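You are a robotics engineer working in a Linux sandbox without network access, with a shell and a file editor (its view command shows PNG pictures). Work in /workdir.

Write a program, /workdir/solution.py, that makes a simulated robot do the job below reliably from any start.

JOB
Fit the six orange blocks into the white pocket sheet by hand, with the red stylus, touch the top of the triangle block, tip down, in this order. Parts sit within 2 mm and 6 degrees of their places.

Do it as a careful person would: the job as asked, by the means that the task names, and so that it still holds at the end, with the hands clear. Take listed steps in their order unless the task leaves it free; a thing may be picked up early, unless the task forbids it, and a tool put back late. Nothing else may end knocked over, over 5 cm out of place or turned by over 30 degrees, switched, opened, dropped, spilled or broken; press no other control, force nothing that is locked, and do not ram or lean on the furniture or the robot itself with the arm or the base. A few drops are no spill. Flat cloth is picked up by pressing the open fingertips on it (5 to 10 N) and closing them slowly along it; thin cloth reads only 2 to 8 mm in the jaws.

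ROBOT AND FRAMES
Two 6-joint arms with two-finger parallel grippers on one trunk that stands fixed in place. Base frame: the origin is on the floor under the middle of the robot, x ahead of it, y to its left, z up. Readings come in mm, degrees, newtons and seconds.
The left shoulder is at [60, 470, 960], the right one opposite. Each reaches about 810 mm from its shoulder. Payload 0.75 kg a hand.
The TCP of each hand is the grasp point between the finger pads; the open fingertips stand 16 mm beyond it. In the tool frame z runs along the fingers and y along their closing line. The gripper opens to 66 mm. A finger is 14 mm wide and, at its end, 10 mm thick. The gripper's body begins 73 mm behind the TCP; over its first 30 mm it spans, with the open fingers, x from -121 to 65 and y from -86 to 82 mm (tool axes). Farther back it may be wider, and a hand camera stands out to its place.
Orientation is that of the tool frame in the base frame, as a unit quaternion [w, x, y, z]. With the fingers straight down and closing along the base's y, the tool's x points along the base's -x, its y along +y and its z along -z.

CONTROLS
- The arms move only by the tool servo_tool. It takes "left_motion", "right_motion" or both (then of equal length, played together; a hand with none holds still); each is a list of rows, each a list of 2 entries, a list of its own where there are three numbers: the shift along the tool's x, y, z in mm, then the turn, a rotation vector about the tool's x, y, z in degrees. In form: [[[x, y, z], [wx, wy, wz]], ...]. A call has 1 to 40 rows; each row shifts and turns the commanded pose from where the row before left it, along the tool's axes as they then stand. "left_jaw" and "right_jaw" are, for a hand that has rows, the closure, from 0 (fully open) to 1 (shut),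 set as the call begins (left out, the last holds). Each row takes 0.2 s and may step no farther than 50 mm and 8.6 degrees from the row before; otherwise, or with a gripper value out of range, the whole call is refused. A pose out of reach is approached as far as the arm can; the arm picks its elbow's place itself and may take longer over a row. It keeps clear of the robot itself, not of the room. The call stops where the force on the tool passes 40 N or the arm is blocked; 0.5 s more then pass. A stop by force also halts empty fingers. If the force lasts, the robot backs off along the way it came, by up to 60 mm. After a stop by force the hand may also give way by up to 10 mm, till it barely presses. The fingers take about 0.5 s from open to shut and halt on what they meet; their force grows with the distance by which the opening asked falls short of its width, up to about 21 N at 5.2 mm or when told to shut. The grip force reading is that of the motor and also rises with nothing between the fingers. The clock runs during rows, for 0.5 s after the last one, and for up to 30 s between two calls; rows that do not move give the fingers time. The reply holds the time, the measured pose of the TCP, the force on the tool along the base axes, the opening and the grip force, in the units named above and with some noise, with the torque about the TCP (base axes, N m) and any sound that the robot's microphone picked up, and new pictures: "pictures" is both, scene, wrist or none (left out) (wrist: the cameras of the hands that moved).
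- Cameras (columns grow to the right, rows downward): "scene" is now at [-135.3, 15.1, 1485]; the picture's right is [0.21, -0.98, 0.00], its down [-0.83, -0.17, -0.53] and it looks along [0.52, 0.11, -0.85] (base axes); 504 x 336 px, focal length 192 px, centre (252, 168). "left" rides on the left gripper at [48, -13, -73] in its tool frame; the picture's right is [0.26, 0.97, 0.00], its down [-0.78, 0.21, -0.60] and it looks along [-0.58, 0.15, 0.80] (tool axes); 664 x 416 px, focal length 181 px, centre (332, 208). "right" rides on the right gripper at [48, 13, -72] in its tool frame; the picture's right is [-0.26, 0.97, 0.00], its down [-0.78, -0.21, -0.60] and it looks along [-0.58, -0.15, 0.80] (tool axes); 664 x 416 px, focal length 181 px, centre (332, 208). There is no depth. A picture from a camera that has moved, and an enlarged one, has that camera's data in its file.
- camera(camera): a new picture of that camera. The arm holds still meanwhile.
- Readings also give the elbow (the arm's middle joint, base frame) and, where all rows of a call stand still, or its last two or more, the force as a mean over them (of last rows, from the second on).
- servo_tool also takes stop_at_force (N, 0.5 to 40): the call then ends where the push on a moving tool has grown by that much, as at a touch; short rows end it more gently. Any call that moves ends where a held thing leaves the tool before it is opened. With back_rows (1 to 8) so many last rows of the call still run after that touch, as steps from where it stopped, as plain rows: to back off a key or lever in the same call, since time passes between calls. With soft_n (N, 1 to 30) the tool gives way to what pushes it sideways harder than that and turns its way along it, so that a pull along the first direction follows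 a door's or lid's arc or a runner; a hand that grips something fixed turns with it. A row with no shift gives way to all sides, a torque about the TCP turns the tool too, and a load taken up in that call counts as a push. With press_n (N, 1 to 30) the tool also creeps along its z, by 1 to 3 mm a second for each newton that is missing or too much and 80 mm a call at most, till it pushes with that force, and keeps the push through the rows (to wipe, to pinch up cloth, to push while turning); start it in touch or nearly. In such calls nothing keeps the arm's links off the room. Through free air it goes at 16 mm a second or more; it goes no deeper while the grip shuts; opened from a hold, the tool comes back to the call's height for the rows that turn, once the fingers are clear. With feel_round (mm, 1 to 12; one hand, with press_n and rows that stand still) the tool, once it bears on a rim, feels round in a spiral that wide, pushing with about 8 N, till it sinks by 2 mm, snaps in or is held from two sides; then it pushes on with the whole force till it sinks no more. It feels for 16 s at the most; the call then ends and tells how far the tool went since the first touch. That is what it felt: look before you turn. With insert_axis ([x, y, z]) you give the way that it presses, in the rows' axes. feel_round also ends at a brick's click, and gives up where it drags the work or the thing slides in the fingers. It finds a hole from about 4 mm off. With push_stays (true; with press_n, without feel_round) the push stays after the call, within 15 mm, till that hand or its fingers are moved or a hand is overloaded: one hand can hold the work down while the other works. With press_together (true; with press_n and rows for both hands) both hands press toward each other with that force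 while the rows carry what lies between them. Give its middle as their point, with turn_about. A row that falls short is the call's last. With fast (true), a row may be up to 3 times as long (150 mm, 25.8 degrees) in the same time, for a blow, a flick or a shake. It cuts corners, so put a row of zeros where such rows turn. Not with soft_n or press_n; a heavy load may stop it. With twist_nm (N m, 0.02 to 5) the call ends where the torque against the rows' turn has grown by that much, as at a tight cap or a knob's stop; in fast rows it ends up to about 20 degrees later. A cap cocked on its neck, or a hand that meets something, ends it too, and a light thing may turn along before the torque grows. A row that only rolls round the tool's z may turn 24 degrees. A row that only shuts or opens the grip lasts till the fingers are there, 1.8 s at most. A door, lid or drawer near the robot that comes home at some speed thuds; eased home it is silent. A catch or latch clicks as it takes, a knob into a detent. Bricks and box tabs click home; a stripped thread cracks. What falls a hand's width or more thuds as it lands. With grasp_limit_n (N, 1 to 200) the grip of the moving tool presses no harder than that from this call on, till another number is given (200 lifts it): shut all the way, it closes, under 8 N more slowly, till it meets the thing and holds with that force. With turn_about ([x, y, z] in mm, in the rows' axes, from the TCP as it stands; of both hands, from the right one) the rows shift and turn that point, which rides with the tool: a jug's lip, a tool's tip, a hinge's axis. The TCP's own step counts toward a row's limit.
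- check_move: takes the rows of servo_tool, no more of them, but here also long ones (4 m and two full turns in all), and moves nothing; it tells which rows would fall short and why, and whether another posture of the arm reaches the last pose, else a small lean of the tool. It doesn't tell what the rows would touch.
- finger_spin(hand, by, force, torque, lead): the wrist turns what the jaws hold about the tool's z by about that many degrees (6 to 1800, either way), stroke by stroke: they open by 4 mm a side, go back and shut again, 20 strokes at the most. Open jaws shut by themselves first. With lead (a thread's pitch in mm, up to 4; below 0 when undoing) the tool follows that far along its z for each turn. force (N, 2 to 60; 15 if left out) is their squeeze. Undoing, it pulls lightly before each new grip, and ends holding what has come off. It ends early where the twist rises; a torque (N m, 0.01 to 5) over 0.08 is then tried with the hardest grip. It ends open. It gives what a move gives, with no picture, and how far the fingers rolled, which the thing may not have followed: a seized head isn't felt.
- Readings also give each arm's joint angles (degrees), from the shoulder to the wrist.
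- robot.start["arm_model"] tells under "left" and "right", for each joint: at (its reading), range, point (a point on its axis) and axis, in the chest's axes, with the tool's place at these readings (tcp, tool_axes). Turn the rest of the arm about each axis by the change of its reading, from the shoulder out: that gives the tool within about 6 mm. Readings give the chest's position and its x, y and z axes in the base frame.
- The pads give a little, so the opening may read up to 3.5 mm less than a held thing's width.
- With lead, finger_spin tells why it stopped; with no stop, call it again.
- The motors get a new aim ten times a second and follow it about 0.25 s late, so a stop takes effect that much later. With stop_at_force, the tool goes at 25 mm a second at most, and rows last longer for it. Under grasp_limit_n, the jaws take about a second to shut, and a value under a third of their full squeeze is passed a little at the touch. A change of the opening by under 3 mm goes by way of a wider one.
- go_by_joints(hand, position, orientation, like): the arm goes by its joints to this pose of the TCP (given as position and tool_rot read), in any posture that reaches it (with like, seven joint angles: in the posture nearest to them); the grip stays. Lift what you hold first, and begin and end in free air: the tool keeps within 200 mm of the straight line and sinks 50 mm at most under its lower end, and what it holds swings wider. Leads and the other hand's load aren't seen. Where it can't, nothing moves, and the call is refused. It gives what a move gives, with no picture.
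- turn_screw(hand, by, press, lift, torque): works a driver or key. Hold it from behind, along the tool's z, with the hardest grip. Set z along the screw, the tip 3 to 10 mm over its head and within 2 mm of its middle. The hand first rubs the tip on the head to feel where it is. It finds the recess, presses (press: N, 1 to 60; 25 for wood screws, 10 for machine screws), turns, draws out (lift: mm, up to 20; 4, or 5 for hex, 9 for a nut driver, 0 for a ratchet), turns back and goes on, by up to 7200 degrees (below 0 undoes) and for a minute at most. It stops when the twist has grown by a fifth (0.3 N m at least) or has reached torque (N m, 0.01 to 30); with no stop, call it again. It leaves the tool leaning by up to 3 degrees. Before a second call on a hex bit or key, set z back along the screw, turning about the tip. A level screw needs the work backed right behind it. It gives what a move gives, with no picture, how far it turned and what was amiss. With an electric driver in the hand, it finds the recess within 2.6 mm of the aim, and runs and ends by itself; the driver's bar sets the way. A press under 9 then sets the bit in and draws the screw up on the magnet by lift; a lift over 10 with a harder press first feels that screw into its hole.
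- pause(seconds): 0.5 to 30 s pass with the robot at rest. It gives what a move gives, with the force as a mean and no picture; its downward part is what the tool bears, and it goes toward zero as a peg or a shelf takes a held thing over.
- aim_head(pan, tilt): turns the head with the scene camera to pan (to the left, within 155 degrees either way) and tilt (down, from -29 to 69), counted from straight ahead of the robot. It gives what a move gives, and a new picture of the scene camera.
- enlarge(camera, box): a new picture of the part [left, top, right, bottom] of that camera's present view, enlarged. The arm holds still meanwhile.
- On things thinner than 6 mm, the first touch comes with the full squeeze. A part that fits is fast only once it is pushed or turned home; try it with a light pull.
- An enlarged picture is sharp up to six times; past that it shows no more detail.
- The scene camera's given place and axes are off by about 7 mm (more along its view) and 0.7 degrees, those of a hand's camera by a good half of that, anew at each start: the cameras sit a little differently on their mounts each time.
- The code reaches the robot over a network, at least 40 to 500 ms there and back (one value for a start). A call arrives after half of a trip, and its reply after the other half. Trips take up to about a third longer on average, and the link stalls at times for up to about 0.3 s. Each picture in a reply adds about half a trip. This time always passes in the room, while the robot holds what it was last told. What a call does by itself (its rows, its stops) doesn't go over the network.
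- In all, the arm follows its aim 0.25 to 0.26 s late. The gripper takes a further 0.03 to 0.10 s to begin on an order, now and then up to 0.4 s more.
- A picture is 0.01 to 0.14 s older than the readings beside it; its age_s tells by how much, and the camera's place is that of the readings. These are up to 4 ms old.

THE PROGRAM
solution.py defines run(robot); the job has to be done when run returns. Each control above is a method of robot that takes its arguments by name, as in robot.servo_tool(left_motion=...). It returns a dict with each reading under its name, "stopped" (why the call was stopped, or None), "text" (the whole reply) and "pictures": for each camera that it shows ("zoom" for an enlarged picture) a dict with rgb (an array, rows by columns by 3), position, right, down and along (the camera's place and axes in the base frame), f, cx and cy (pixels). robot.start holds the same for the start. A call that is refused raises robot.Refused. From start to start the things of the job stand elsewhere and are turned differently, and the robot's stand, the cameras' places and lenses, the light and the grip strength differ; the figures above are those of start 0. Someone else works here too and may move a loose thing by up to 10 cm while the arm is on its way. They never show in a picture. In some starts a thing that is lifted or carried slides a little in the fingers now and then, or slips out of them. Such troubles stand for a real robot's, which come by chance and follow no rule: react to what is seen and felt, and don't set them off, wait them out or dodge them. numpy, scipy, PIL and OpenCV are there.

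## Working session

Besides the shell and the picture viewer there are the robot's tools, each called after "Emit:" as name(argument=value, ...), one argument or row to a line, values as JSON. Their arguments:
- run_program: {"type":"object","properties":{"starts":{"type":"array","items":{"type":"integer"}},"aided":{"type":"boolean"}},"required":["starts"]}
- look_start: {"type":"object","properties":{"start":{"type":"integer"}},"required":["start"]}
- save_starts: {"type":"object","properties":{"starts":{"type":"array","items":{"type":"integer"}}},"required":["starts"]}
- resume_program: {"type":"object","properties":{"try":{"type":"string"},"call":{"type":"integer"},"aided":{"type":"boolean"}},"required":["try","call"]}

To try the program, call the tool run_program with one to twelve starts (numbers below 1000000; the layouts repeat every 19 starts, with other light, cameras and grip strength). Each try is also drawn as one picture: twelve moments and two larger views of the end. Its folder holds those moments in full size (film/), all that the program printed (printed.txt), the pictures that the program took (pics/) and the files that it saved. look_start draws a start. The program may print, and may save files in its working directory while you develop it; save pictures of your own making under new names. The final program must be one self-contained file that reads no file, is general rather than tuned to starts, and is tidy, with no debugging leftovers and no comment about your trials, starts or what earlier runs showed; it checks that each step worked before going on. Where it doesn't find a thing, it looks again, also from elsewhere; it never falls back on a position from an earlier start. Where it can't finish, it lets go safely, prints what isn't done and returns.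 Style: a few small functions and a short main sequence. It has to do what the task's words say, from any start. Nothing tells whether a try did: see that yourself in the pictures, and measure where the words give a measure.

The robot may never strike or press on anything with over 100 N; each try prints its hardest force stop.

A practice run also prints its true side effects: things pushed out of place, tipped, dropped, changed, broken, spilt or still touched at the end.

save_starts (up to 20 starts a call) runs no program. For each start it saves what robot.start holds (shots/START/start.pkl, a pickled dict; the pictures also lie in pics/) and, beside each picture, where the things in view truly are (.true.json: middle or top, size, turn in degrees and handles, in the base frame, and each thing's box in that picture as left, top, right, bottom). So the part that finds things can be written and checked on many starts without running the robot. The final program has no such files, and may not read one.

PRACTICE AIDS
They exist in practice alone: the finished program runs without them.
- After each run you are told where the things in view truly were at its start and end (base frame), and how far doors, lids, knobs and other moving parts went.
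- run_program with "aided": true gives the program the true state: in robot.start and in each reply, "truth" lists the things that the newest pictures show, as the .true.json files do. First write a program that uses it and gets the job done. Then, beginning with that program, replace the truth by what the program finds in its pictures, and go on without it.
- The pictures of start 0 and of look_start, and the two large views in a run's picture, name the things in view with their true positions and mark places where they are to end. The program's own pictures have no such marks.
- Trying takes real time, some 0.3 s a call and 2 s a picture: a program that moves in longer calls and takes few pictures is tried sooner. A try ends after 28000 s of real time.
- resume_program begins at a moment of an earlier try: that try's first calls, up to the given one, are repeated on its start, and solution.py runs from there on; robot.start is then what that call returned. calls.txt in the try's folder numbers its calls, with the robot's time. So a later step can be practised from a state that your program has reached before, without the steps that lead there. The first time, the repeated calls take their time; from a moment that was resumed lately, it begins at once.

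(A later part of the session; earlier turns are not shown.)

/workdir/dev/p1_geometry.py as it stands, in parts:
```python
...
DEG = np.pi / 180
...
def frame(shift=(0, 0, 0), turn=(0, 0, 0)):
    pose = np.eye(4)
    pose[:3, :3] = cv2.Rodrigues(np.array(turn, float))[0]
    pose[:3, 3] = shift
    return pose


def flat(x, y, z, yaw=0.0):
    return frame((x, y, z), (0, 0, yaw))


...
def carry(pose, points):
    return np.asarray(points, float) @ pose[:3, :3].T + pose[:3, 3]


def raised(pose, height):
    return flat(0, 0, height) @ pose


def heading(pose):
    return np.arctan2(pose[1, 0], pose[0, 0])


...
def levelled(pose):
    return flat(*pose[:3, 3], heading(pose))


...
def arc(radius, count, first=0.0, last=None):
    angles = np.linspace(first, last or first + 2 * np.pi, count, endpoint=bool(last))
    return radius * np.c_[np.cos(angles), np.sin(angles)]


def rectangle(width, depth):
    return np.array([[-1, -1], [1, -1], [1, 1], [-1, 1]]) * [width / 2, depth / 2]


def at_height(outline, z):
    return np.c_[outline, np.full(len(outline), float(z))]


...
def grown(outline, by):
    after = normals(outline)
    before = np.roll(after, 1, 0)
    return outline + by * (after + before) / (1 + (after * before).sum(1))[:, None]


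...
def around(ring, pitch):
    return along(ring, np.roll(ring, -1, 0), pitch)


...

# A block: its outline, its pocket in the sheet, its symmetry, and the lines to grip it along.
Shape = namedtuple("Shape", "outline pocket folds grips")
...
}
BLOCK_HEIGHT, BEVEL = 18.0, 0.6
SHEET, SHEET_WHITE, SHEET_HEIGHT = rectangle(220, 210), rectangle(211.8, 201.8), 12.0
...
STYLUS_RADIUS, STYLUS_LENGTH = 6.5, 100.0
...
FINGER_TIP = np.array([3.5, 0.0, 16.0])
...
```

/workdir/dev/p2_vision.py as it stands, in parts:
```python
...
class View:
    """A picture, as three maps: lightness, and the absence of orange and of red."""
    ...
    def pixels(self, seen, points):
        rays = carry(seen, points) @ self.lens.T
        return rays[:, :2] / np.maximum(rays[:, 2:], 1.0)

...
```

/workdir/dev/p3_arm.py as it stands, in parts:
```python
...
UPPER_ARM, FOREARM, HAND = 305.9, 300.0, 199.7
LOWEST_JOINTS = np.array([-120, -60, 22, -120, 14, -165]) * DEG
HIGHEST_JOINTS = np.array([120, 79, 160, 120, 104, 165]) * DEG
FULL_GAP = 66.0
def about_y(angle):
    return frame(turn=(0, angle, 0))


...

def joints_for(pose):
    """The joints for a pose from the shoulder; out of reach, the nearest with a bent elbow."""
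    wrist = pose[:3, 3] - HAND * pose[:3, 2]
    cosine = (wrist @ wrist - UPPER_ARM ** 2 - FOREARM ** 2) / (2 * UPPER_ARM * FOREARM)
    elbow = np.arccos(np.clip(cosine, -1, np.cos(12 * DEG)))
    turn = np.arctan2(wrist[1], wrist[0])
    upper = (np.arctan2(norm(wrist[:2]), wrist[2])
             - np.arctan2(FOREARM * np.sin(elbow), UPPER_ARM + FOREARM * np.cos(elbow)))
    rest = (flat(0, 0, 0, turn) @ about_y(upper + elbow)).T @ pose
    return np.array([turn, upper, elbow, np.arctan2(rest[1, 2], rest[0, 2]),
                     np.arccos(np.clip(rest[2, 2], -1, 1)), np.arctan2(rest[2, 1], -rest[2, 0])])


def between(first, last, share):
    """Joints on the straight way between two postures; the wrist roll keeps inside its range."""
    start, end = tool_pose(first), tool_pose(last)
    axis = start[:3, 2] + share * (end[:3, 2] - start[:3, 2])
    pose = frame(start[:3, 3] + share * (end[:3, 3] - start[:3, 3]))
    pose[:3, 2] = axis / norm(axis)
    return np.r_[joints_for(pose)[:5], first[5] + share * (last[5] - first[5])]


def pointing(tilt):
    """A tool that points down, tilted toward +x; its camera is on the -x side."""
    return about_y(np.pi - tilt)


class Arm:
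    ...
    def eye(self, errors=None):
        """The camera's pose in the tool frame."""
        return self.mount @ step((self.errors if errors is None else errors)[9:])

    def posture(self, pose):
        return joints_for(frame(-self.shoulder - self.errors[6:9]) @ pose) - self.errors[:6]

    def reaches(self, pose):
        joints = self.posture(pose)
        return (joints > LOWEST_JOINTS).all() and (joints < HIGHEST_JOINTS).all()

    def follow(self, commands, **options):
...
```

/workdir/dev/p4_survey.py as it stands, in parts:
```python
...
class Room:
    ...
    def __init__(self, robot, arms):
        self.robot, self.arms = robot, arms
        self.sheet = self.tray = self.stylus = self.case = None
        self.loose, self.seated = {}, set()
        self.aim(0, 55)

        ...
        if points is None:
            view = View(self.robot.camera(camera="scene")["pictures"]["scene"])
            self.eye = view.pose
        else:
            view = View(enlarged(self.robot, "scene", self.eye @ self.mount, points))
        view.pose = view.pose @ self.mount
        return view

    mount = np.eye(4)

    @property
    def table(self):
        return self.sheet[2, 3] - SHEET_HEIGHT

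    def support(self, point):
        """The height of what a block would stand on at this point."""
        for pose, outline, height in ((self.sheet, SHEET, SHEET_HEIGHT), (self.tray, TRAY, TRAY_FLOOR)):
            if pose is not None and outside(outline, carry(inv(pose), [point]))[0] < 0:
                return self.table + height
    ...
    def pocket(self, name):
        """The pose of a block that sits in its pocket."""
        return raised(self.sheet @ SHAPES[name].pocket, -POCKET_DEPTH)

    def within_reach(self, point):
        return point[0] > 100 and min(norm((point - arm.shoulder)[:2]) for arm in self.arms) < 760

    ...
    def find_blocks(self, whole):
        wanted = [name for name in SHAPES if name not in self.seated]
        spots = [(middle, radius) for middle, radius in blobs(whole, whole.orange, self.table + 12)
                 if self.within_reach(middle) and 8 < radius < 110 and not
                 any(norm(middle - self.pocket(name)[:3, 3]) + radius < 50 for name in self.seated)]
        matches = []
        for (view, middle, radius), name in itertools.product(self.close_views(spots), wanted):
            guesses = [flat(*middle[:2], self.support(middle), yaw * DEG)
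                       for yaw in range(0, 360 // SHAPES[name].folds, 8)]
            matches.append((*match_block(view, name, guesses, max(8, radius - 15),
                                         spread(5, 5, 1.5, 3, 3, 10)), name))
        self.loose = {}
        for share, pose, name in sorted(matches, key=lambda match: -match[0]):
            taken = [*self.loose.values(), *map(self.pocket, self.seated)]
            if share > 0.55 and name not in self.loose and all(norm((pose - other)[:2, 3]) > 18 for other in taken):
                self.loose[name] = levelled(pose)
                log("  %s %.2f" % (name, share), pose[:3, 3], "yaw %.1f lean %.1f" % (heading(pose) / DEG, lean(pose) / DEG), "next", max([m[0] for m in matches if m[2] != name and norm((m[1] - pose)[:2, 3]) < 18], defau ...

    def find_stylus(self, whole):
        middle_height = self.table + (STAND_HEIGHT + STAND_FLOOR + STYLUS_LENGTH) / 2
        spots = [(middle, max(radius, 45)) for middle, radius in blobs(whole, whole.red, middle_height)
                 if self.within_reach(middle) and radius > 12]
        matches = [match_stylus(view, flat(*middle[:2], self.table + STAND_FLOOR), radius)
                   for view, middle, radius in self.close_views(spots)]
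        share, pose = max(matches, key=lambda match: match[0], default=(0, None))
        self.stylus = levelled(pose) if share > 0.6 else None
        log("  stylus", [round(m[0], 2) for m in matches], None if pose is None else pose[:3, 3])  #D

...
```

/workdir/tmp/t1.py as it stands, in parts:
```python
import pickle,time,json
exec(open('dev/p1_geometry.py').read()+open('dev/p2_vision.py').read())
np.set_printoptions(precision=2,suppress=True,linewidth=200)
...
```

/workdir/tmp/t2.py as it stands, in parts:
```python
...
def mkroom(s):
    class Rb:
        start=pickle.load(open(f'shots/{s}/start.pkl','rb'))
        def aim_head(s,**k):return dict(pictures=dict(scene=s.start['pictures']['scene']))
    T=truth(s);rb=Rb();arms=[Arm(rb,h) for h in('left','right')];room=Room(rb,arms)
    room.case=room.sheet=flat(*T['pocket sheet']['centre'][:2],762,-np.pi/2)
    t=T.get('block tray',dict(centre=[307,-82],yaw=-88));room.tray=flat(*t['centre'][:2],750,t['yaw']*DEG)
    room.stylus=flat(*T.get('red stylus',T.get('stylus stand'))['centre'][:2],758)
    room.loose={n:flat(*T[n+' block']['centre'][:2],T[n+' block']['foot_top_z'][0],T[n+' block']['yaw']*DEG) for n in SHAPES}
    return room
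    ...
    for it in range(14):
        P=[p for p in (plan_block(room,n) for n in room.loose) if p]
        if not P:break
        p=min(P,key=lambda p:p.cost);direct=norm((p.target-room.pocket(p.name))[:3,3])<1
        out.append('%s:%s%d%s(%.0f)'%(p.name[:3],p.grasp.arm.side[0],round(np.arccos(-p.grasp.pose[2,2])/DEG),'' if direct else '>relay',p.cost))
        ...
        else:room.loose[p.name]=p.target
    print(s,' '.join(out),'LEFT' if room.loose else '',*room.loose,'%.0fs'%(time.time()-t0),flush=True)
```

View /workdir/start0/pics/000_scene.png

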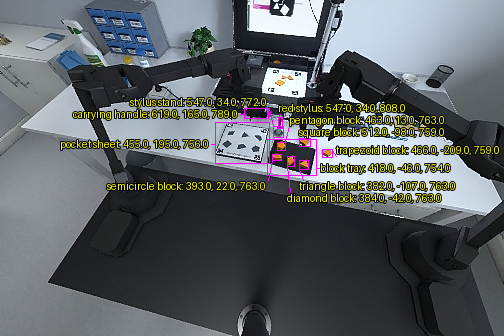

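```bash
cd /workdir/dev; python3 - <<'E'
s=open('p3_arm.py').read()
a=s.index('def joints_for(pose):'); b=s.index('def between(')
s=s[:a]+'''def joints_for(poses):
    """The joints for poses from the shoulder; out of reach, the nearest with a bent elbow."""
    x, y, z = (poses[..., :3, 3] - HAND * poses[..., :3, 2]).T
    cosine = (x * x + y * y + z * z - UPPER_ARM ** 2 - FOREARM ** 2) / (2 * UPPER_ARM * FOREARM)
    turn, elbow = np.arctan2(y, x), np.arccos(np.clip(cosine, -1, np.cos(12 * DEG)))
    upper = (np.arctan2(np.hypot(x, y), z)
             - np.arctan2(FOREARM * np.sin(elbow), UPPER_ARM + FOREARM * np.cos(elbow)))
    forearm = Rotation.from_euler("ZY", np.transpose([turn, upper + elbow]))
    rest = (forearm.inv().as_matrix() @ poses[..., :3, :3]).T
    return np.transpose([turn, upper, elbow, np.arctan2(rest[2, 1], rest[2, 0]),
                         np.arccos(rest[2, 2].clip(-1, 1)), np.arctan2(rest[1, 2], -rest[0, 2])])


'''+s[b:]
s=s.replace('''    def reaches(self, pose):
        joints = self.posture(pose)
        return (joints > LOWEST_JOINTS).all() and (joints < HIGHEST_JOINTS).all()
''','''    def reaches(self, poses):
        joints = self.posture(poses)
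        return ((joints > LOWEST_JOINTS) & (joints < HIGHEST_JOINTS)).all(-1)
''')
open('p3_arm.py','w').write(s)
E
cat > p5_plan.py <<'E'


# ---------------------------------------------------------------- planning

def lattice(xs, ys, zs, pitch=14):
    axes = [np.linspace(a, b, int(np.ceil((b - a) / pitch)) + 1) for a, b in (xs, ys, zs)]
    return np.stack(np.meshgrid(*axes), -1).reshape(-1, 3)


# The gripper's rail, camera, bracket and wrist, as points in the tool frame.
BODY = np.vstack([lattice((-40, 45), (-88, 88), (-100, -73)), lattice((37, 65), (-27, 27), (-86, -60)),
                  lattice((-121, -51), (-26, 26), (-115, -73)), lattice((-35, 35), (-35, 35), (-200, -115), 24)])
# The case behind the sheet and the gear beside it, in the sheet's frame: outline and height.
KEEP_OUT = [(rectangle(700, 500) + [-20, 407], 95), (rectangle(700, 400) + [-20, 420], 125),
            (rectangle(400, 400) + [520, 370], 40)]
MARGINS = (0.5, 2, 3.5, 5, 8, 16)
GRIP_HEIGHT = POCKET_DEPTH + 1.5

# A grasp: the tool's pose in the thing's frame, the thing's width in the jaws, and a cost.
Grasp = namedtuple("Grasp", "arm pose width cost")
# A transfer: take the thing with this grasp and opening, and bring it to this pose.
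Transfer = namedtuple("Transfer", "cost name grasp opening target")


def finger_points(gap):
    backs = np.array([0, 4, 8, 13, 19, 26, 34, 44, 55, 70, 85])
    return np.array([(x, side * (gap / 2 + y), 16 - back) for back in backs for side in (-1, 1)
                     for x in np.linspace(-3.5 - 0.36 * min(back, 55), 10.5 + 0.42 * min(back, 55), 4)
                     for y in (0, 4 + 0.43 * min(back, 55))])


def obstacles(room, without):
    """Everything to keep clear of: its pose, its outline and its height above the table."""
    things = [(room.sheet, SHEET, SHEET_HEIGHT)] + [(room.case, *part) for part in KEEP_OUT]
    if room.tray is not None:
        things.append((room.tray, TRAY, TRAY_RIM))
    if room.stand is not None:
        things += [(room.stand, arc(STAND_RADIUS + 1, 12), STAND_FLOOR), (room.stand, arc(13, 12), STAND_HEIGHT)]
        if without != "stylus":
            things.append((room.stand, arc(STYLUS_RADIUS + 3, 12), STAND_FLOOR + STYLUS_LENGTH))
    return things + [(pose, SHAPES[name].outline, pose[2, 3] + BLOCK_HEIGHT - room.table)
                     for name, pose in room.blocks().items() if name != without]


class Ground:
    """Height maps of the obstacles, one for each margin by which they are widened."""

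    def __init__(self, room, without=None):
        self.origin = np.array([0, -700, room.table])
        self.maps = {margin: np.zeros((1400, 1000), np.uint8) for margin in MARGINS}
        for pose, outline, height in sorted(obstacles(room, without), key=lambda thing: thing[2]):
            for margin, heights in self.maps.items():
                corners = carry(pose, at_height(grown(outline, margin), 0)) - self.origin
                cv2.fillConvexPoly(heights, np.int32(corners[:, :2].round()), round(height))

    def headroom(self, poses, points, margin):
        """For each pose, the least height of these points above what is under them."""
        x, y, z = np.moveaxis(poses[:, :3, :3] @ points.T + (poses[:, :3, 3] - self.origin)[..., None], 1, 0)
        return (z - self.maps[margin][np.int32(y + 0.5).clip(0, 1399), np.int32(x + 0.5).clip(0, 999)]).min(1)

    def costs(self, grasp, poses, spare, lift=25):
        """How awkward a grasp is on a thing at these poses; infinite out of reach or in a clash."""
        tools, arm = np.reshape(poses, (-1, 4, 4)) @ grasp.pose, grasp.arm
        costs = np.full(len(tools), np.inf)
        fine = arm.reaches(tools) & arm.reaches(raised(tools, lift))
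        if fine.any():
            tools, fingers = tools[fine], finger_points(grasp.width + spare)
            clashes = np.array([self.headroom(tools, fingers, margin) < 0.7 for margin in MARGINS[:4]])
            _, _, elbow, _, bend, spin = arm.posture(tools).T / DEG
            awkward = ((35 - elbow).clip(0) + (28 - bend).clip(0)) / 8 + abs(spin) / 200
            blocked = clashes[0] | (self.headroom(tools, BODY, 8) < 8)
            costs[fine] = np.where(blocked, np.inf, grasp.cost + awkward + 1.5 * clashes.sum(0))
        return costs


def block_grasps(name, arms):
    """Grasps along the block's grip lines, and (less good) across its longest span."""
    shape, grasps = SHAPES[name], []
    lines = [(angle, 0) for angle in shape.grips] + [(0, 8)] * (shape.folds <= 2)
    for (angle, cost), flip in itertools.product(lines, (-90, 90)):
        turn = flat(0, 0, 0, (angle + flip) * DEG)
        x, y, _ = carry(inv(turn), at_height(shape.outline, 0)).T
        contacts = x[y > y.max() - 0.1], x[y < y.min() + 0.1]
        middle = (max(map(min, contacts)) + min(map(max, contacts))) / 2
        for arm, tilt, higher in itertools.product(arms, (0, 8, 16, 24, 32, -8), (0, 4)):
            tips = frame((middle, (y.max() + y.min()) / 2, GRIP_HEIGHT + higher + 7 * abs(np.sin(tilt * DEG))))
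            pose = turn @ tips @ pointing(tilt * DEG) @ frame(-FINGER_TIP)
            grasps.append(Grasp(arm, pose, np.ptp(y), cost + higher + (tilt / 16) ** 2))
    return grasps


def taking(ground, grasp, pose):
    """The cost of taking a thing with this grasp, and the opening to do it with."""
    return min((ground.costs(grasp, pose, spare)[0] + extra, grasp.width + spare)
               for spare, extra in ((14, 0), (7, 2)))


def turned(pose, count):
    return np.array([pose @ flat(0, 0, 0, 2 * np.pi * k / count) for k in range(count)])


def free_spots(room, ground):
    """Poses on the tray and on the sheet's margins where a block can wait."""
    spots = [room.sheet @ flat(x, y, 0) for x in (-35, 35) for y in (-78, 78)]
    if room.tray is not None:
        spots += [room.tray @ frame(point) for point in lattice((-64, 64), (-39, 39), (TRAY_FLOOR,) * 2, 40)]
    ring = at_height(np.vstack([arc(22, 12), arc(10, 4)]), 0)
    spots = np.array(spots)[ground.headroom(np.array(spots), ring, 16) > -7]
    return np.reshape([turned(spot, 18) for spot in spots], (-1, 4, 4))


def cheapest(options):
    return min((option for option in options if option.cost < np.inf), key=lambda option: option.cost, default=None)


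def transfers(room, name, relayed):
    """Ways to bring a block to its pocket, or to a spot from where a second grasp can do that."""
    ground, grasps = Ground(room, name), block_grasps(name, room.arms)
    targets = turned(room.pocket(name), SHAPES[name].folds)
    remaining = 0
    if relayed:
        spots = free_spots(room, ground)
        finals = [(ground.costs(grasp, targets, 10).min(), grasp) for grasp in grasps]
        limit = min(cost for cost, _ in finals) + 4
        targets, remaining = spots, np.min([cost + ground.costs(grasp, spots, 14) for cost, grasp in finals
                                            if cost <= limit], axis=0) + 4
    for grasp in grasps:
        cost, opening = taking(ground, grasp, room.loose[name])
        if cost < np.inf and len(targets):
            costs = cost + ground.costs(grasp, targets, 10) + remaining
            costs += norm((targets - room.pocket(name))[:, :2, 3], axis=1) / 500
            yield Transfer(costs.min(), name, grasp, opening, targets[costs.argmin()])


def plan_blocks(room):
    """The easiest next transfer; a relay is looked for only where no direct one is easy."""
    options = [option for name in room.loose for option in transfers(room, name, False)]
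    if min((option.cost for option in options), default=np.inf) > 7:
        options += [option for name in room.loose for option in transfers(room, name, True)]
    return cheapest(options)


def plan_stylus(room):
    """The easiest way to take the stylus upright from its stand to the triangle block."""
    ground, options = Ground(room, "stylus"), []
    stands, targets = turned(room.stand, 36), turned(raised(room.pocket("triangle"), BLOCK_HEIGHT), 36)
    for arm, tilt in itertools.product(room.arms, range(24, 73, 6)):
        pose = frame((0, 0, 0.72 * STYLUS_LENGTH)) @ pointing(tilt * DEG) @ frame((-FINGER_TIP[0], 0, -8))
        grasp = Grasp(arm, pose, 2 * STYLUS_RADIUS, ((tilt - 36) / 16) ** 2)
        takes, touches = ground.costs(grasp, stands, 24, 60), ground.costs(grasp, targets, 0, 50)
        spin = inv(room.stand) @ stands[takes.argmin()]
        options.append(Transfer(takes.min() + touches.min(), "stylus", grasp._replace(pose=spin @ pose),
                                grasp.width + 24, targets[touches.argmin()] @ inv(spin)))
    return cheapest(options)
E
python3 - <<'E'
s=open('/workdir/dev/p4_survey.py').read()
s=s.replace("self.sheet = self.tray = self.stylus = self.case = None","self.sheet = self.tray = self.stand = self.case = None\n        self.mount = np.eye(4)")
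s=s.replace("    mount = np.eye(4)\n\n    @property","    @property")
s=s.replace("self.stylus = levelled(pose)","self.stand = levelled(pose)")
s=s.replace('''    def within_reach(''','''    def blocks(self):
        return {**self.loose, **{name: self.pocket(name) for name in self.seated}}

    def within_reach(''')
s=s.replace('''            taken = [*self.loose.values(), *map(self.pocket, self.seated)]
            if share > 0.55 and name not in self.loose and all(norm((pose - other)[:2, 3]) > 18 for other in taken):''','''            apart = all(norm((pose - other)[:2, 3]) > 18 for other in self.blocks().values())
            if share > 0.55 and name not in self.loose and apart:''')
open('/workdir/dev/p4_survey.py','w').write(s)
s=open('/workdir/tmp/t2.py').read()
s=s.replace('room.stylus=','room.stand=').replace('''        P=[p for p in (plan_block(room,n) for n in room.loose) if p]
        if not P:break
        p=min(P,key=lambda p:p.cost);direct''','''        p=plan_blocks(room)
        if not p:break
        direct''').replace("    print(s,","    p=plan_stylus(room);out.append('STY %s%d(%.0f)'%(p.grasp.arm.side[0],round(np.arccos(-p.grasp.pose[2,2])/DEG),p.cost) if p else 'NOSTY')\n    print(s,")
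open('/workdir/tmp/t2.py','w').write(s)
E
cd /workdir; export OMP_NUM_THREADS=1; timeout 500 python3 tmp/t2.py 0 2 4 6 8 10 12 14 16 18 > tmp/o1.txt 2>&1 & timeout 500 python3 tmp/t2.py 1 3 5 7 9 11 13 15 17 > tmp/o2.txt 2>&1; wait; cat tmp/o1.txt tmp/o2.txt
```

```text
0 dia:l8(1) pen:l8(1) sem:l16(3) tri:l24(5) tra:r0>relay(5) tra:l0(1) squ:r8>relay(6) squ:l0(0) STY l36(0)  16s
2 pen:r8(1) sem:r24(5) tri:r0>relay(7) tri:l16(3) squ:r0>relay(8) squ:l16(3) dia:r0>relay(8) dia:l16(3) tra:r0>relay(8) tra:l16(3) STY r42(1)  31s
4 pen:r0(0) sem:r8(3) tra:r16(4) tri:r24(5) dia:l24(6) squ:r8>relay(6) squ:l8(1) STY r36(0)  15s
6 sem:l8(2) pen:l16(4) squ:r0>relay(5) squ:l8(1) tri:r0>relay(5) tri:l8(1) dia:r0>relay(5) dia:l8(1) tra:r8>relay(6) tra:l8(1) STY r54(4)  34s
8 pen:l0(0) dia:l0(0) sem:l0(0) squ:l0(1) tri:l24(7) tra:r0>relay(5) tra:l0(0) STY l30(1)  16s
10 pen:l0(0) sem:l0(0) squ:l8(2) dia:l16(3) tri:r0>relay(5) tri:l0(0) tra:r16>relay(7) tra:l0(0) STY l36(0)  16s
12 dia:l0(1) sem:l0(1) pen:l8(1) tri:l24(6) squ:r8>relay(5) squ:l0(0) tra:r16>relay(9) tra:l0(1) STY l36(0)  15s
14 pen:r0(0) sem:r16(5) tri:r24(6) squ:r16>relay(7) squ:l0(0) tra:r24(7) STY r36(0) LEFT diamond 22s
16 pen:l0(0) dia:l0(0) sem:l0(1) squ:l24(5) tri:l24(5) tra:r8>relay(5) tra:l0(0) STY l36(0)  17s
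18 pen:r16(3) sem:r32(9) tri:r0>relay(10) tri:l24(5) dia:r0>relay(10) dia:l24(6) squ:r0>relay(11) squ:l24(6) tra:r16>relay(13) tra:l24(5) STY r54(4)  32s
1 dia:l0(0) sem:l0(1) pen:l16(2) tri:r0>relay(6) tri:l8(1) tra:r0>relay(6) tra:l8(1) squ:r8>relay(6) squ:l0(0) STY l48(2)  19s
3 pen:r16(2) sem:r24(5) dia:l24(5) tri:r0>relay(5) tri:l8(1) squ:r0>relay(5) squ:l8(1) tra:r16>relay(11) tra:l8(1) STY l36(0)  21s
5 sem:l0(1) pen:l16(2) dia:l16(4) squ:r0>relay(5) squ:l8(1) tri:r0>relay(5) tri:l8(1) STY l48(2) LEFT trapezoid 22s
7 pen:l0(0) sem:l0(1) tri:l0(1) dia:l8(1) squ:l16(3) tra:r0>relay(5) tra:l0(0) STY l36(0)  16s
9 pen:l16(3) sem:l8(3) tri:r0>relay(5) tri:l8(1) squ:r0>relay(6) squ:l8(1) dia:r16>relay(7) dia:l8(1) STY l42(1) LEFT trapezoid 23s
11 sem:l0(1) pen:l16(3) dia:l24(5) tri:r0>relay(5) tri:l8(1) squ:r0>relay(5) squ:l8(1) tra:r8>relay(6) tra:l8(1) STY l48(2)  17s
13 pen:r8(1) dia:l8(2) squ:l16(4) tri:r0>relay(5) tri:l0(0) tra:r8>relay(5) tra:l0(0) sem:l0(9) STY l36(1)  26s
15 sem:l0(1) dia:l8(1) pen:l8(1) tri:r8>relay(6) tri:l0(0) squ:r8>relay(7) squ:l0(0) tra:r16>relay(7) tra:l0(0) STY l42(1)  20s
17 tri:r0>relay(7) tri:l16(2) dia:r8>relay(7) dia:l16(2) squ:r8>relay(8) squ:l16(2) pen:r32(8) tra:r32>relay(15) tra:l16(2) sem:r8>relay(27) sem:l16(18) NOSTY  39s
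```

```bash
cd /workdir; python3 - <<'E'
import cv2,numpy as np,sys
sys.path.insert(0,'tmp')
from t2 import *
ims=[]
for s in (5,9,17,14):
    r=mkroom(s);st=r.robot.start
    v=View(st['pictures']['right']);im=np.ascontiguousarray(st['pictures']['right']['rgb'][...,::-1])
    for o,h in KEEP_OUT[:1]+KEEP_OUT[2:]:
        for z in (0,h):
            P=around(carry(r.case,at_height(o,z-12)),6)[0]
            for u in v.pixels(inv(v.pose),P): cv2.circle(im,tuple(np.int32(u.clip(-99,999))),1,(0,255,0),-1)
    ims.append(im); print(s,{n:round(heading(p)/DEG) for n,p in r.loose.items()})
cv2.imwrite('tmp/a.png',np.vstack([np.hstack(ims[:2]),np.hstack(ims[2:])]))
E
```

```text
5 {'square': -88, 'diamond': -10, 'trapezoid': 172, 'semicircle': -73, 'pentagon': -99, 'triangle': 89}
9 {'square': -84, 'diamond': -124, 'trapezoid': 119, 'semicircle': 95, 'pentagon': -95, 'triangle': 97}
17 {'square': -84, 'diamond': -96, 'trapezoid': -146, 'semicircle': -88, 'pentagon': -95, 'triangle': -47}
14 {'square': -84, 'diamond': 96, 'trapezoid': -171, 'semicircle': 91, 'pentagon': 33, 'triangle': -83}
```

View /workdir/tmp/a.png

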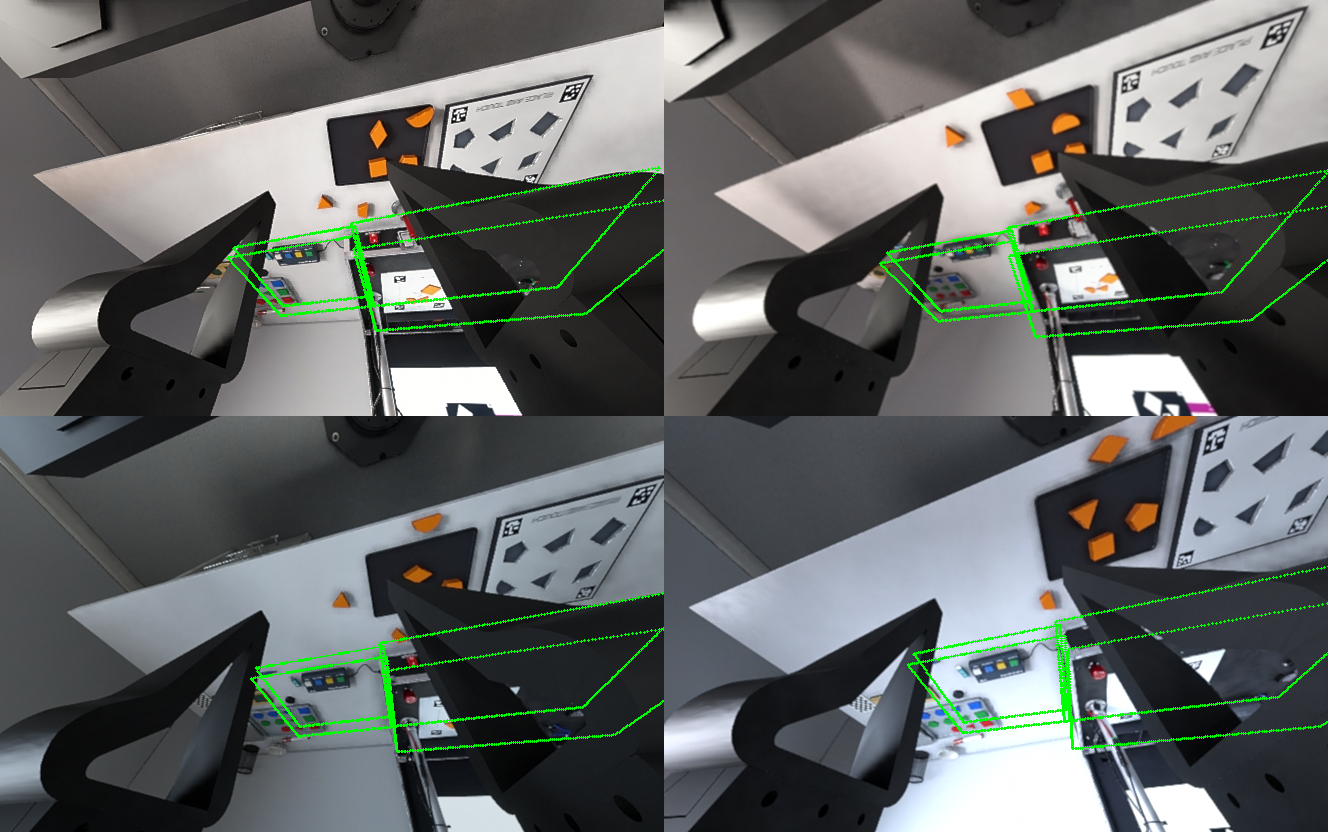

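```bash
cd /workdir; python3 - <<'E'
import sys
sys.path.insert(0,'tmp')
from t2 import *
r=mkroom(17);st=r.robot.start
m=st['arm_model']['left']
for k in m: print(k,np.array(m[k]).tolist())
print(st['left_joint angles'], r.arms[0].joints/DEG)
g=Ground(r,'stylus')
for arm in r.arms:
  for tilt in (54,60,66,72,80):
    for h in (72,85):
      pose = frame((0, 0, h)) @ pointing(tilt * DEG) @ frame((-FINGER_TIP[0], 0, -8))
      out=[]
      for P in (r.stand,raised(r.pocket('triangle'),18)):
        T=turned(P,72)@pose; J=arm.posture(T)/DEG; k=J[:,2].argmax(); out.append((J[k].round().tolist(),int(arm.reaches(T).sum())))
      print(arm.side,tilt,h,out)
E
```

```text
at [59.83, 11.39, 0.0, 72.58, 0.02, 97.28, 59.68]
range [[-175.0, 175.0], [-104.0, 70.0], [0.0, 0.0], [2.0, 178.0], [-175.0, 175.0], [-105.0, 126.0], [-175.0, 175.0]]
point [[60.0, 470.0, -48.0], [60.0, 470.0, 0.0], [60.0, 470.0, 0.0], [119.1, 368.3, 282.3], [219.1, 196.4, 303.4], [269.1, 110.4, 313.9], [267.9, 112.4, 209.2]]
axis [[0.0, 0.0, -1.0], [0.8645, 0.5026, 0.0], [0.0, 0.0, 0.0], [0.8645, 0.5026, 0.0], [-0.4998, 0.8597, -0.1051], [0.8645, 0.5026, -0.0003], [0.0112, -0.0187, 0.9998]]
slides [False, False, False, False, False, False, False]
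tcp [266.9, 114.1, 114.2]
tool_axes [[-0.9999, 0.0017, 0.0105], [0.0019, 0.9998, 0.0186], [-0.0105, 0.0187, -0.9998]]
[59.8, 11.4, 0.0, 72.6, 0.0, 97.3, 59.7] [-59.8  22.6  61.3   0.1  97.3 -59.7]
left 54 72 [([-46.0, 83.0, 14.0, 1.0, 28.0, -1.0], 0), ([-33.0, 42.0, 94.0, -167.0, 10.0, 169.0], 29)]
left 54 85 [([-46.0, 82.0, 14.0, 1.0, 30.0, -1.0], 0), ([-33.0, 41.0, 93.0, -164.0, 8.0, 166.0], 30)]
left 60 72 [([-46.0, 79.0, 27.0, 2.0, 14.0, -2.0], 0), ([-33.0, 43.0, 97.0, -173.0, 20.0, 175.0], 26)]
left 60 85 [([-46.0, 78.0, 27.0, 2.0, 15.0, -2.0], 4), ([-33.0, 41.0, 97.0, -172.0, 18.0, 174.0], 26)]
left 66 72 [([-46.0, 78.0, 33.0, 11.0, 3.0, -11.0], 0), ([-33.0, 45.0, 99.0, -175.0, 30.0, 177.0], 23)]
left 66 85 [([-46.0, 76.0, 34.0, 8.0, 4.0, -8.0], 1), ([-33.0, 43.0, 99.0, -174.0, 28.0, 176.0], 24)]
left 72 72 [([-46.0, 78.0, 37.0, 175.0, 7.0, -175.0], 0), ([-33.0, 47.0, 101.0, -176.0, 40.0, 178.0], 20)]
left 72 85 [([-46.0, 76.0, 38.0, 174.0, 6.0, -175.0], 1), ([-33.0, 45.0, 101.0, -175.0, 38.0, 177.0], 20)]
left 80 72 [([-46.0, 80.0, 39.0, 178.0, 19.0, -178.0], 0), ([-33.0, 51.0, 101.0, -176.0, 53.0, 178.0], 16)]
left 80 85 [([-46.0, 78.0, 40.0, 178.0, 18.0, -178.0], 0), ([-33.0, 49.0, 102.0, -176.0, 51.0, 178.0], 18)]
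right 54 72 [([37.0, 57.0, 69.0, -59.0, 1.0, 60.0], 18), ([62.0, 83.0, 12.0, -45.0, 116.0, 119.0], 0)]
right 54 85 [([37.0, 55.0, 69.0, -29.0, 3.0, 30.0], 18), ([62.0, 82.0, 12.0, -46.0, 117.0, 118.0], 0)]
right 60 72 [([37.0, 57.0, 72.0, -172.0, 9.0, 173.0], 19), ([62.0, 85.0, 12.0, -51.0, 118.0, 118.0], 0)]
right 60 85 [([37.0, 55.0, 73.0, -170.0, 8.0, 171.0], 19), ([62.0, 84.0, 12.0, -51.0, 119.0, 117.0], 0)]
right 66 72 [([37.0, 58.0, 75.0, -176.0, 19.0, 176.0], 16), ([51.0, 81.0, 23.0, 14.0, 10.0, -15.0], 0)]
right 66 85 [([37.0, 56.0, 76.0, -175.0, 18.0, 176.0], 16), ([51.0, 79.0, 24.0, 13.0, 11.0, -14.0], 0)]
right 72 72 [([37.0, 59.0, 77.0, -177.0, 29.0, 178.0], 12), ([51.0, 80.0, 29.0, 115.0, 3.0, -116.0], 0)]
right 72 85 [([37.0, 58.0, 77.0, -177.0, 27.0, 177.0], 13), ([51.0, 79.0, 30.0, 96.0, 3.0, -97.0], 0)]
right 80 72 [([37.0, 63.0, 78.0, -177.0, 40.0, 178.0], 8), ([51.0, 81.0, 32.0, 169.0, 14.0, -169.0], 0)]
right 80 85 [([37.0, 61.0, 79.0, -177.0, 39.0, 178.0], 9), ([51.0, 80.0, 33.0, 168.0, 13.0, -169.0], 0)]
```

```bash
cd /workdir/dev; python3 - <<'E'
s=open('p1_geometry.py').read()
a=s.index('# A block: its outline'); b=s.index('BLOCK_HEIGHT, BEVEL')
s=s[:a]+'''# A block: its outline, its pocket in the sheet, its symmetry, and the lines (in degrees) to
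# grip it along: those that meet a flat side, and the less firm ones from corner to corner.
Shape = namedtuple("Shape", "outline pocket folds firm_grips corner_grips")
SHAPES = {
    "square": Shape(rectangle(34, 34), flat(-70, -36, 0, -33 * DEG), 4, (0, 90), ()),
    "diamond": Shape(arc(1, 4) * [25, 15.5], flat(-70, 36, 0, 52 * DEG), 2, (58.2, 121.8), (0,)),
    "trapezoid": Shape(np.array([[-22, -12.5], [22, -12.5], [12, 12.5], [-12, 12.5]]),
                       flat(0, -36, 0, 28 * DEG), 1, (21.8, 90, 158.2), ()),
    "semicircle": Shape(arc(22, 17, 0, np.pi) - [0, 9.5], flat(70, 36, 0, -38 * DEG), 1, (90,), (11, 169)),
    "pentagon": Shape(arc(21, 5, np.pi / 2), flat(70, -36, 0, 92 * DEG), 5, (18, 54, 90, 126, 162), ()),
    "triangle": Shape(arc(23.5, 3, np.pi / 2), flat(0, 36, 0, 24 * DEG), 3, (30, 90, 150), ()),
}
'''+s[b:]
open('p1_geometry.py','w').write(s)
s=open('p3_arm.py').read()
s=s.replace("[-120, -60, 22, -120, 14, -165]","[-120, -60, 17, -120, 10, -165]").replace("[120, 79, 160, 120, 104, 165]","[120, 80, 160, 120, 104, 165]")
open('p3_arm.py','w').write(s)
s=open('p5_plan.py').read()
s=s.replace('''    """Grasps along the block's grip lines, and (less good) across its longest span."""
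''','''    """Grasps along each grip line, with the hand tilted about it for reach."""
''')
s=s.replace("[(angle, 0) for angle in shape.grips] + [(0, 8)] * (shape.folds <= 2)","[(angle, 0) for angle in shape.firm_grips] + [(angle, 6) for angle in shape.corner_grips]")
s=s.replace("awkward = ((35 - elbow).clip(0) + (28 - bend).clip(0)) / 8 + abs(spin) / 200","awkward = ((35 - elbow).clip(0) / 8) ** 2 + ((28 - bend).clip(0) / 8) ** 2 + abs(spin) / 200")
s=s.replace('''def free_spots(room, ground):''','''def free_spots(room, ground, name):''').replace("free_spots(room, ground)\n","free_spots(room, ground, name)\n")
a=s.index("    ring = at_height(np.vstack([arc(22"); b=s.index("def cheapest")
s=s[:a]+'''    spots = np.vstack([turned(spot, 18) for spot in spots])
    return spots[ground.headroom(spots, around(at_height(SHAPES[name].outline, 0), 4)[0], 8) > -7]


'''+s[b:]
a=s.index("def plan_stylus")
s=s[:a]+'''def plan_stylus(room):
    """The easiest way to take the stylus from its stand to the triangle, upright if in reach."""
    ground, options = Ground(room, "stylus"), []
    stands, tops = turned(room.stand, 60), turned(raised(room.pocket("triangle"), BLOCK_HEIGHT), 60)
    for arm, tilt, height, slant in itertools.product(room.arms, range(24, 73, 4), (72, 84), (0, 15)):
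        pose = frame((0, 0, height)) @ pointing(tilt * DEG) @ frame((-FINGER_TIP[0], 0, -8))
        grasp = Grasp(arm, pose, 2 * STYLUS_RADIUS, ((tilt - 36) / 16) ** 2 + height / 100 + slant / 2)
        targets = tops @ about_y(-slant * DEG)
        takes, touches = ground.costs(grasp, stands, 24, 50), ground.costs(grasp, targets, 0)
        spin = inv(room.stand) @ stands[takes.argmin()]
        options.append(Transfer(takes.min() + touches.min(), "stylus", grasp._replace(pose=spin @ pose),
                                grasp.width + 24, targets[touches.argmin()] @ inv(spin)))
    return cheapest(options)
'''
open('p5_plan.py','w').write(s)
E
cd /workdir; sed -i 's/p.cost) if p else/p.cost)+"s%.0f"%(lean(p.target)\/DEG) if p else/' tmp/t2.py; export OMP_NUM_THREADS=1; timeout 500 python3 tmp/t2.py 0 2 4 6 8 10 12 14 16 18 > tmp/o1.txt 2>&1 & timeout 500 python3 tmp/t2.py 1 3 5 7 9 11 13 15 17 > tmp/o2.txt 2>&1; wait; cat tmp/o1.txt tmp/o2.txt
```

```text
0 dia:l8(1) pen:l8(1) sem:l16(3) tri:l24(5) tra:r0>relay(5) tra:l0(0) squ:r8>relay(6) squ:l0(0) STY l36(2)s0  22s
2 pen:r8(1) sem:r24(5) tra:r24(5) tri:r8>relay(6) tri:l0(0) dia:r8>relay(7) dia:l0(0) squ:r16>relay(7) squ:l0(0) STY r40(2)s0  32s
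4 pen:r0(0) tra:r16(2) sem:r8(3) tri:r24(5) dia:l24(6) squ:r8>relay(5) squ:l0(0) STY r36(2)s0  19s
6 sem:l8(2) pen:l16(4) squ:r0>relay(5) squ:l8(1) tri:r0>relay(5) tri:l8(1) dia:r0>relay(5) dia:l8(1) tra:r0>relay(6) tra:l8(1) STY r52(5)s0  51s
8 pen:l0(0) dia:l0(0) sem:l0(0) squ:l0(1) tri:r0>relay(5) tri:l0(0) tra:r0>relay(5) tra:l0(1) STY l32(2)s0  36s
10 pen:l0(0) sem:l0(0) dia:l16(2) squ:l8(2) tri:r0>relay(5) tri:l0(0) tra:r0>relay(5) tra:l0(0) STY r36(2)s0  32s
12 dia:l0(1) sem:l0(1) pen:l8(1) tri:l24(5) squ:r8>relay(5) squ:l0(0) tra:r8>relay(6) tra:l0(0) STY l36(2)s0  25s
14 pen:r0(0) sem:r16(5) tri:r24(6) squ:r0>relay(5) squ:l0(0) tra:r16>relay(7) tra:l0(0) dia:r16>relay(9) dia:l0(0) STY r32(2)s0  30s
16 pen:l0(0) dia:l0(0) sem:l0(1) tri:l16(5) squ:l24(5) tra:r8>relay(5) tra:l0(0) STY l36(2)s0  22s
18 pen:r16(3) squ:r16>relay(7) squ:l0(0) dia:r16>relay(8) dia:l0(0) tra:r16>relay(8) tra:l0(1) sem:r32(9) tri:r16>relay(10) tri:l8(2) STY r52(4)s0  45s
1 dia:l0(0) sem:l0(1) pen:l16(2) tri:r8>relay(5) tri:l0(0) tra:r8>relay(5) tra:l0(0) squ:r8>relay(6) squ:l0(0) STY l48(3)s0  28s
3 pen:r16(2) sem:r24(5) dia:l24(5) tri:r0>relay(5) tri:l8(1) squ:r0>relay(5) squ:l8(1) tra:r0>relay(7) tra:l8(1) STY l36(2)s0  33s
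5 sem:l0(1) pen:l16(2) dia:l16(4) squ:r0>relay(5) squ:l8(1) tri:r0>relay(5) tri:l8(1) tra:r32>relay(13) tra:l0(1) STY l44(3)s0  33s
7 pen:l0(0) sem:l0(1) tri:l0(1) dia:l8(1) squ:l16(3) tra:r0>relay(5) tra:l0(0) STY l36(2)s0  30s
9 pen:l16(3) sem:l8(3) tri:r0>relay(5) tri:l8(1) squ:r0>relay(6) squ:l8(1) dia:r16>relay(7) dia:l8(1) STY l44(2)s0 LEFT trapezoid 40s
11 sem:l0(1) pen:l16(3) dia:l24(5) tri:r0>relay(5) tri:l8(1) squ:r0>relay(5) squ:l8(1) tra:r8>relay(6) tra:l8(1) STY l44(3)s0  35s
13 pen:r8(1) dia:l8(2) squ:l16(4) tra:r24(6) tri:r0>relay(5) tri:l0(0) sem:l0(9) STY r36(2)s0  31s
15 sem:l0(1) dia:l8(1) pen:l8(1) tri:r8>relay(5) tri:l0(0) tra:r8>relay(6) tra:l0(1) squ:r8>relay(6) squ:l0(0) STY l40(2)s0  23s
17 tri:r0>relay(7) tri:l16(2) dia:r8>relay(7) dia:l16(2) pen:l24(7) squ:r8>relay(8) squ:l16(2) tra:r32>relay(12) tra:l0(0) sem:l24(17) STY l60(10)s0  50s
```

```bash
cd /workdir/dev; python3 - <<'E'
s=open('p5_plan.py').read()
s=s.replace('''def block_grasps(name, arms):
    """Grasps along each grip line, with the hand tilted about it for reach."""
''','''def block_grasps(name, arms, leans):
    """Grasps along each grip line, with the hand tilted about that line and rolled across it."""
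''')
s=s.replace('''        for arm, tilt, higher in itertools.product(arms, (0, 8, 16, 24, 32, -8), (0, 4)):
            tips = frame((middle, (y.max() + y.min()) / 2, GRIP_HEIGHT + higher + 7 * abs(np.sin(tilt * DEG))))
            pose = turn @ tips @ pointing(tilt * DEG) @ frame(-FINGER_TIP)
            grasps.append(Grasp(arm, pose, np.ptp(y), cost + higher + (tilt / 16) ** 2))
''','''        for arm, (tilt, roll, higher) in itertools.product(arms, leans):
            height = GRIP_HEIGHT + higher + 7 * abs(np.sin(tilt * DEG))
            tips = frame((middle, (y.max() + y.min()) / 2, height), (roll * DEG, 0, 0))
            pose = turn @ tips @ pointing(tilt * DEG) @ frame(-FINGER_TIP)
            grasps.append(Grasp(arm, pose, np.ptp(y), cost + higher + (tilt / 16) ** 2 + abs(roll) / 2))
''')
s=s.replace('''GRIP_HEIGHT = POCKET_DEPTH + 1.5
''','''GRIP_HEIGHT = POCKET_DEPTH + 1.5
# Tilt and roll of the hand in degrees, and how much higher than usual it grips.
EASY_LEANS = [(tilt, 0, 0) for tilt in range(-8, 33, 8)]
BOLD_LEANS = list(itertools.product(range(-16, 49, 8), (0, -12, 12), (0, 3.5)))
''')
s=s.replace("def transfers(room, name, relayed):","def transfers(room, name, leans, relayed):").replace("block_grasps(name, room.arms)","block_grasps(name, room.arms, leans)")
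a=s.index("def plan_blocks"); b=s.index("def plan_stylus")
s=s[:a]+'''def plan_blocks(room):
    """The easiest next transfer; relays and bold grasps are weighed only while nothing is easy."""
    best = None
    for leans, relayed, enough in ((EASY_LEANS, False, 6), (EASY_LEANS, True, 16),
                                   (BOLD_LEANS, False, 16), (BOLD_LEANS, True, np.inf)):
        best = cheapest([option for name in room.loose for option in transfers(room, name, leans, relayed)] + [best])
        if best and best.cost < enough:
            break
    return best


'''+s[b:]
s=s.replace('''    return min((option for option in options if option.cost < np.inf), key=lambda option: option.cost, default=None)''','''    return min((option for option in options if option and option.cost < np.inf),
               key=lambda option: option.cost, default=None)''')
open('p5_plan.py','w').write(s)
E
cd /workdir; export OMP_NUM_THREADS=1; timeout 500 python3 tmp/t2.py 9 5 > tmp/o1.txt 2>&1 & timeout 500 python3 tmp/t2.py 17 13 > tmp/o2.txt 2>&1; wait; cat tmp/o1.txt tmp/o2.txt
```

```text
9 pen:l16(3) sem:l8(3) tri:r0>relay(5) tri:l8(1) squ:r0>relay(6) squ:l8(1) dia:r16>relay(7) dia:l8(1) tra:r27>relay(22) tra:l0(1) STY l44(2)s0  26s
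5 sem:l0(1) pen:l16(2) dia:l16(4) squ:r0>relay(5) squ:l8(1) tri:r0>relay(5) tri:l8(1) tra:r32>relay(13) tra:l0(1) STY l44(3)s0  17s
17 tri:r0>relay(7) tri:l16(2) dia:r8>relay(7) dia:l16(2) pen:l24(7) squ:r8>relay(8) squ:l16(2) tra:r32>relay(12) tra:l0(0) sem:l24(17) STY l60(10)s0  43s
13 pen:r8(1) dia:l8(2) squ:l16(4) tra:r24(6) tri:r0>relay(5) tri:l0(0) sem:l8(13) STY r36(2)s0  17s
```

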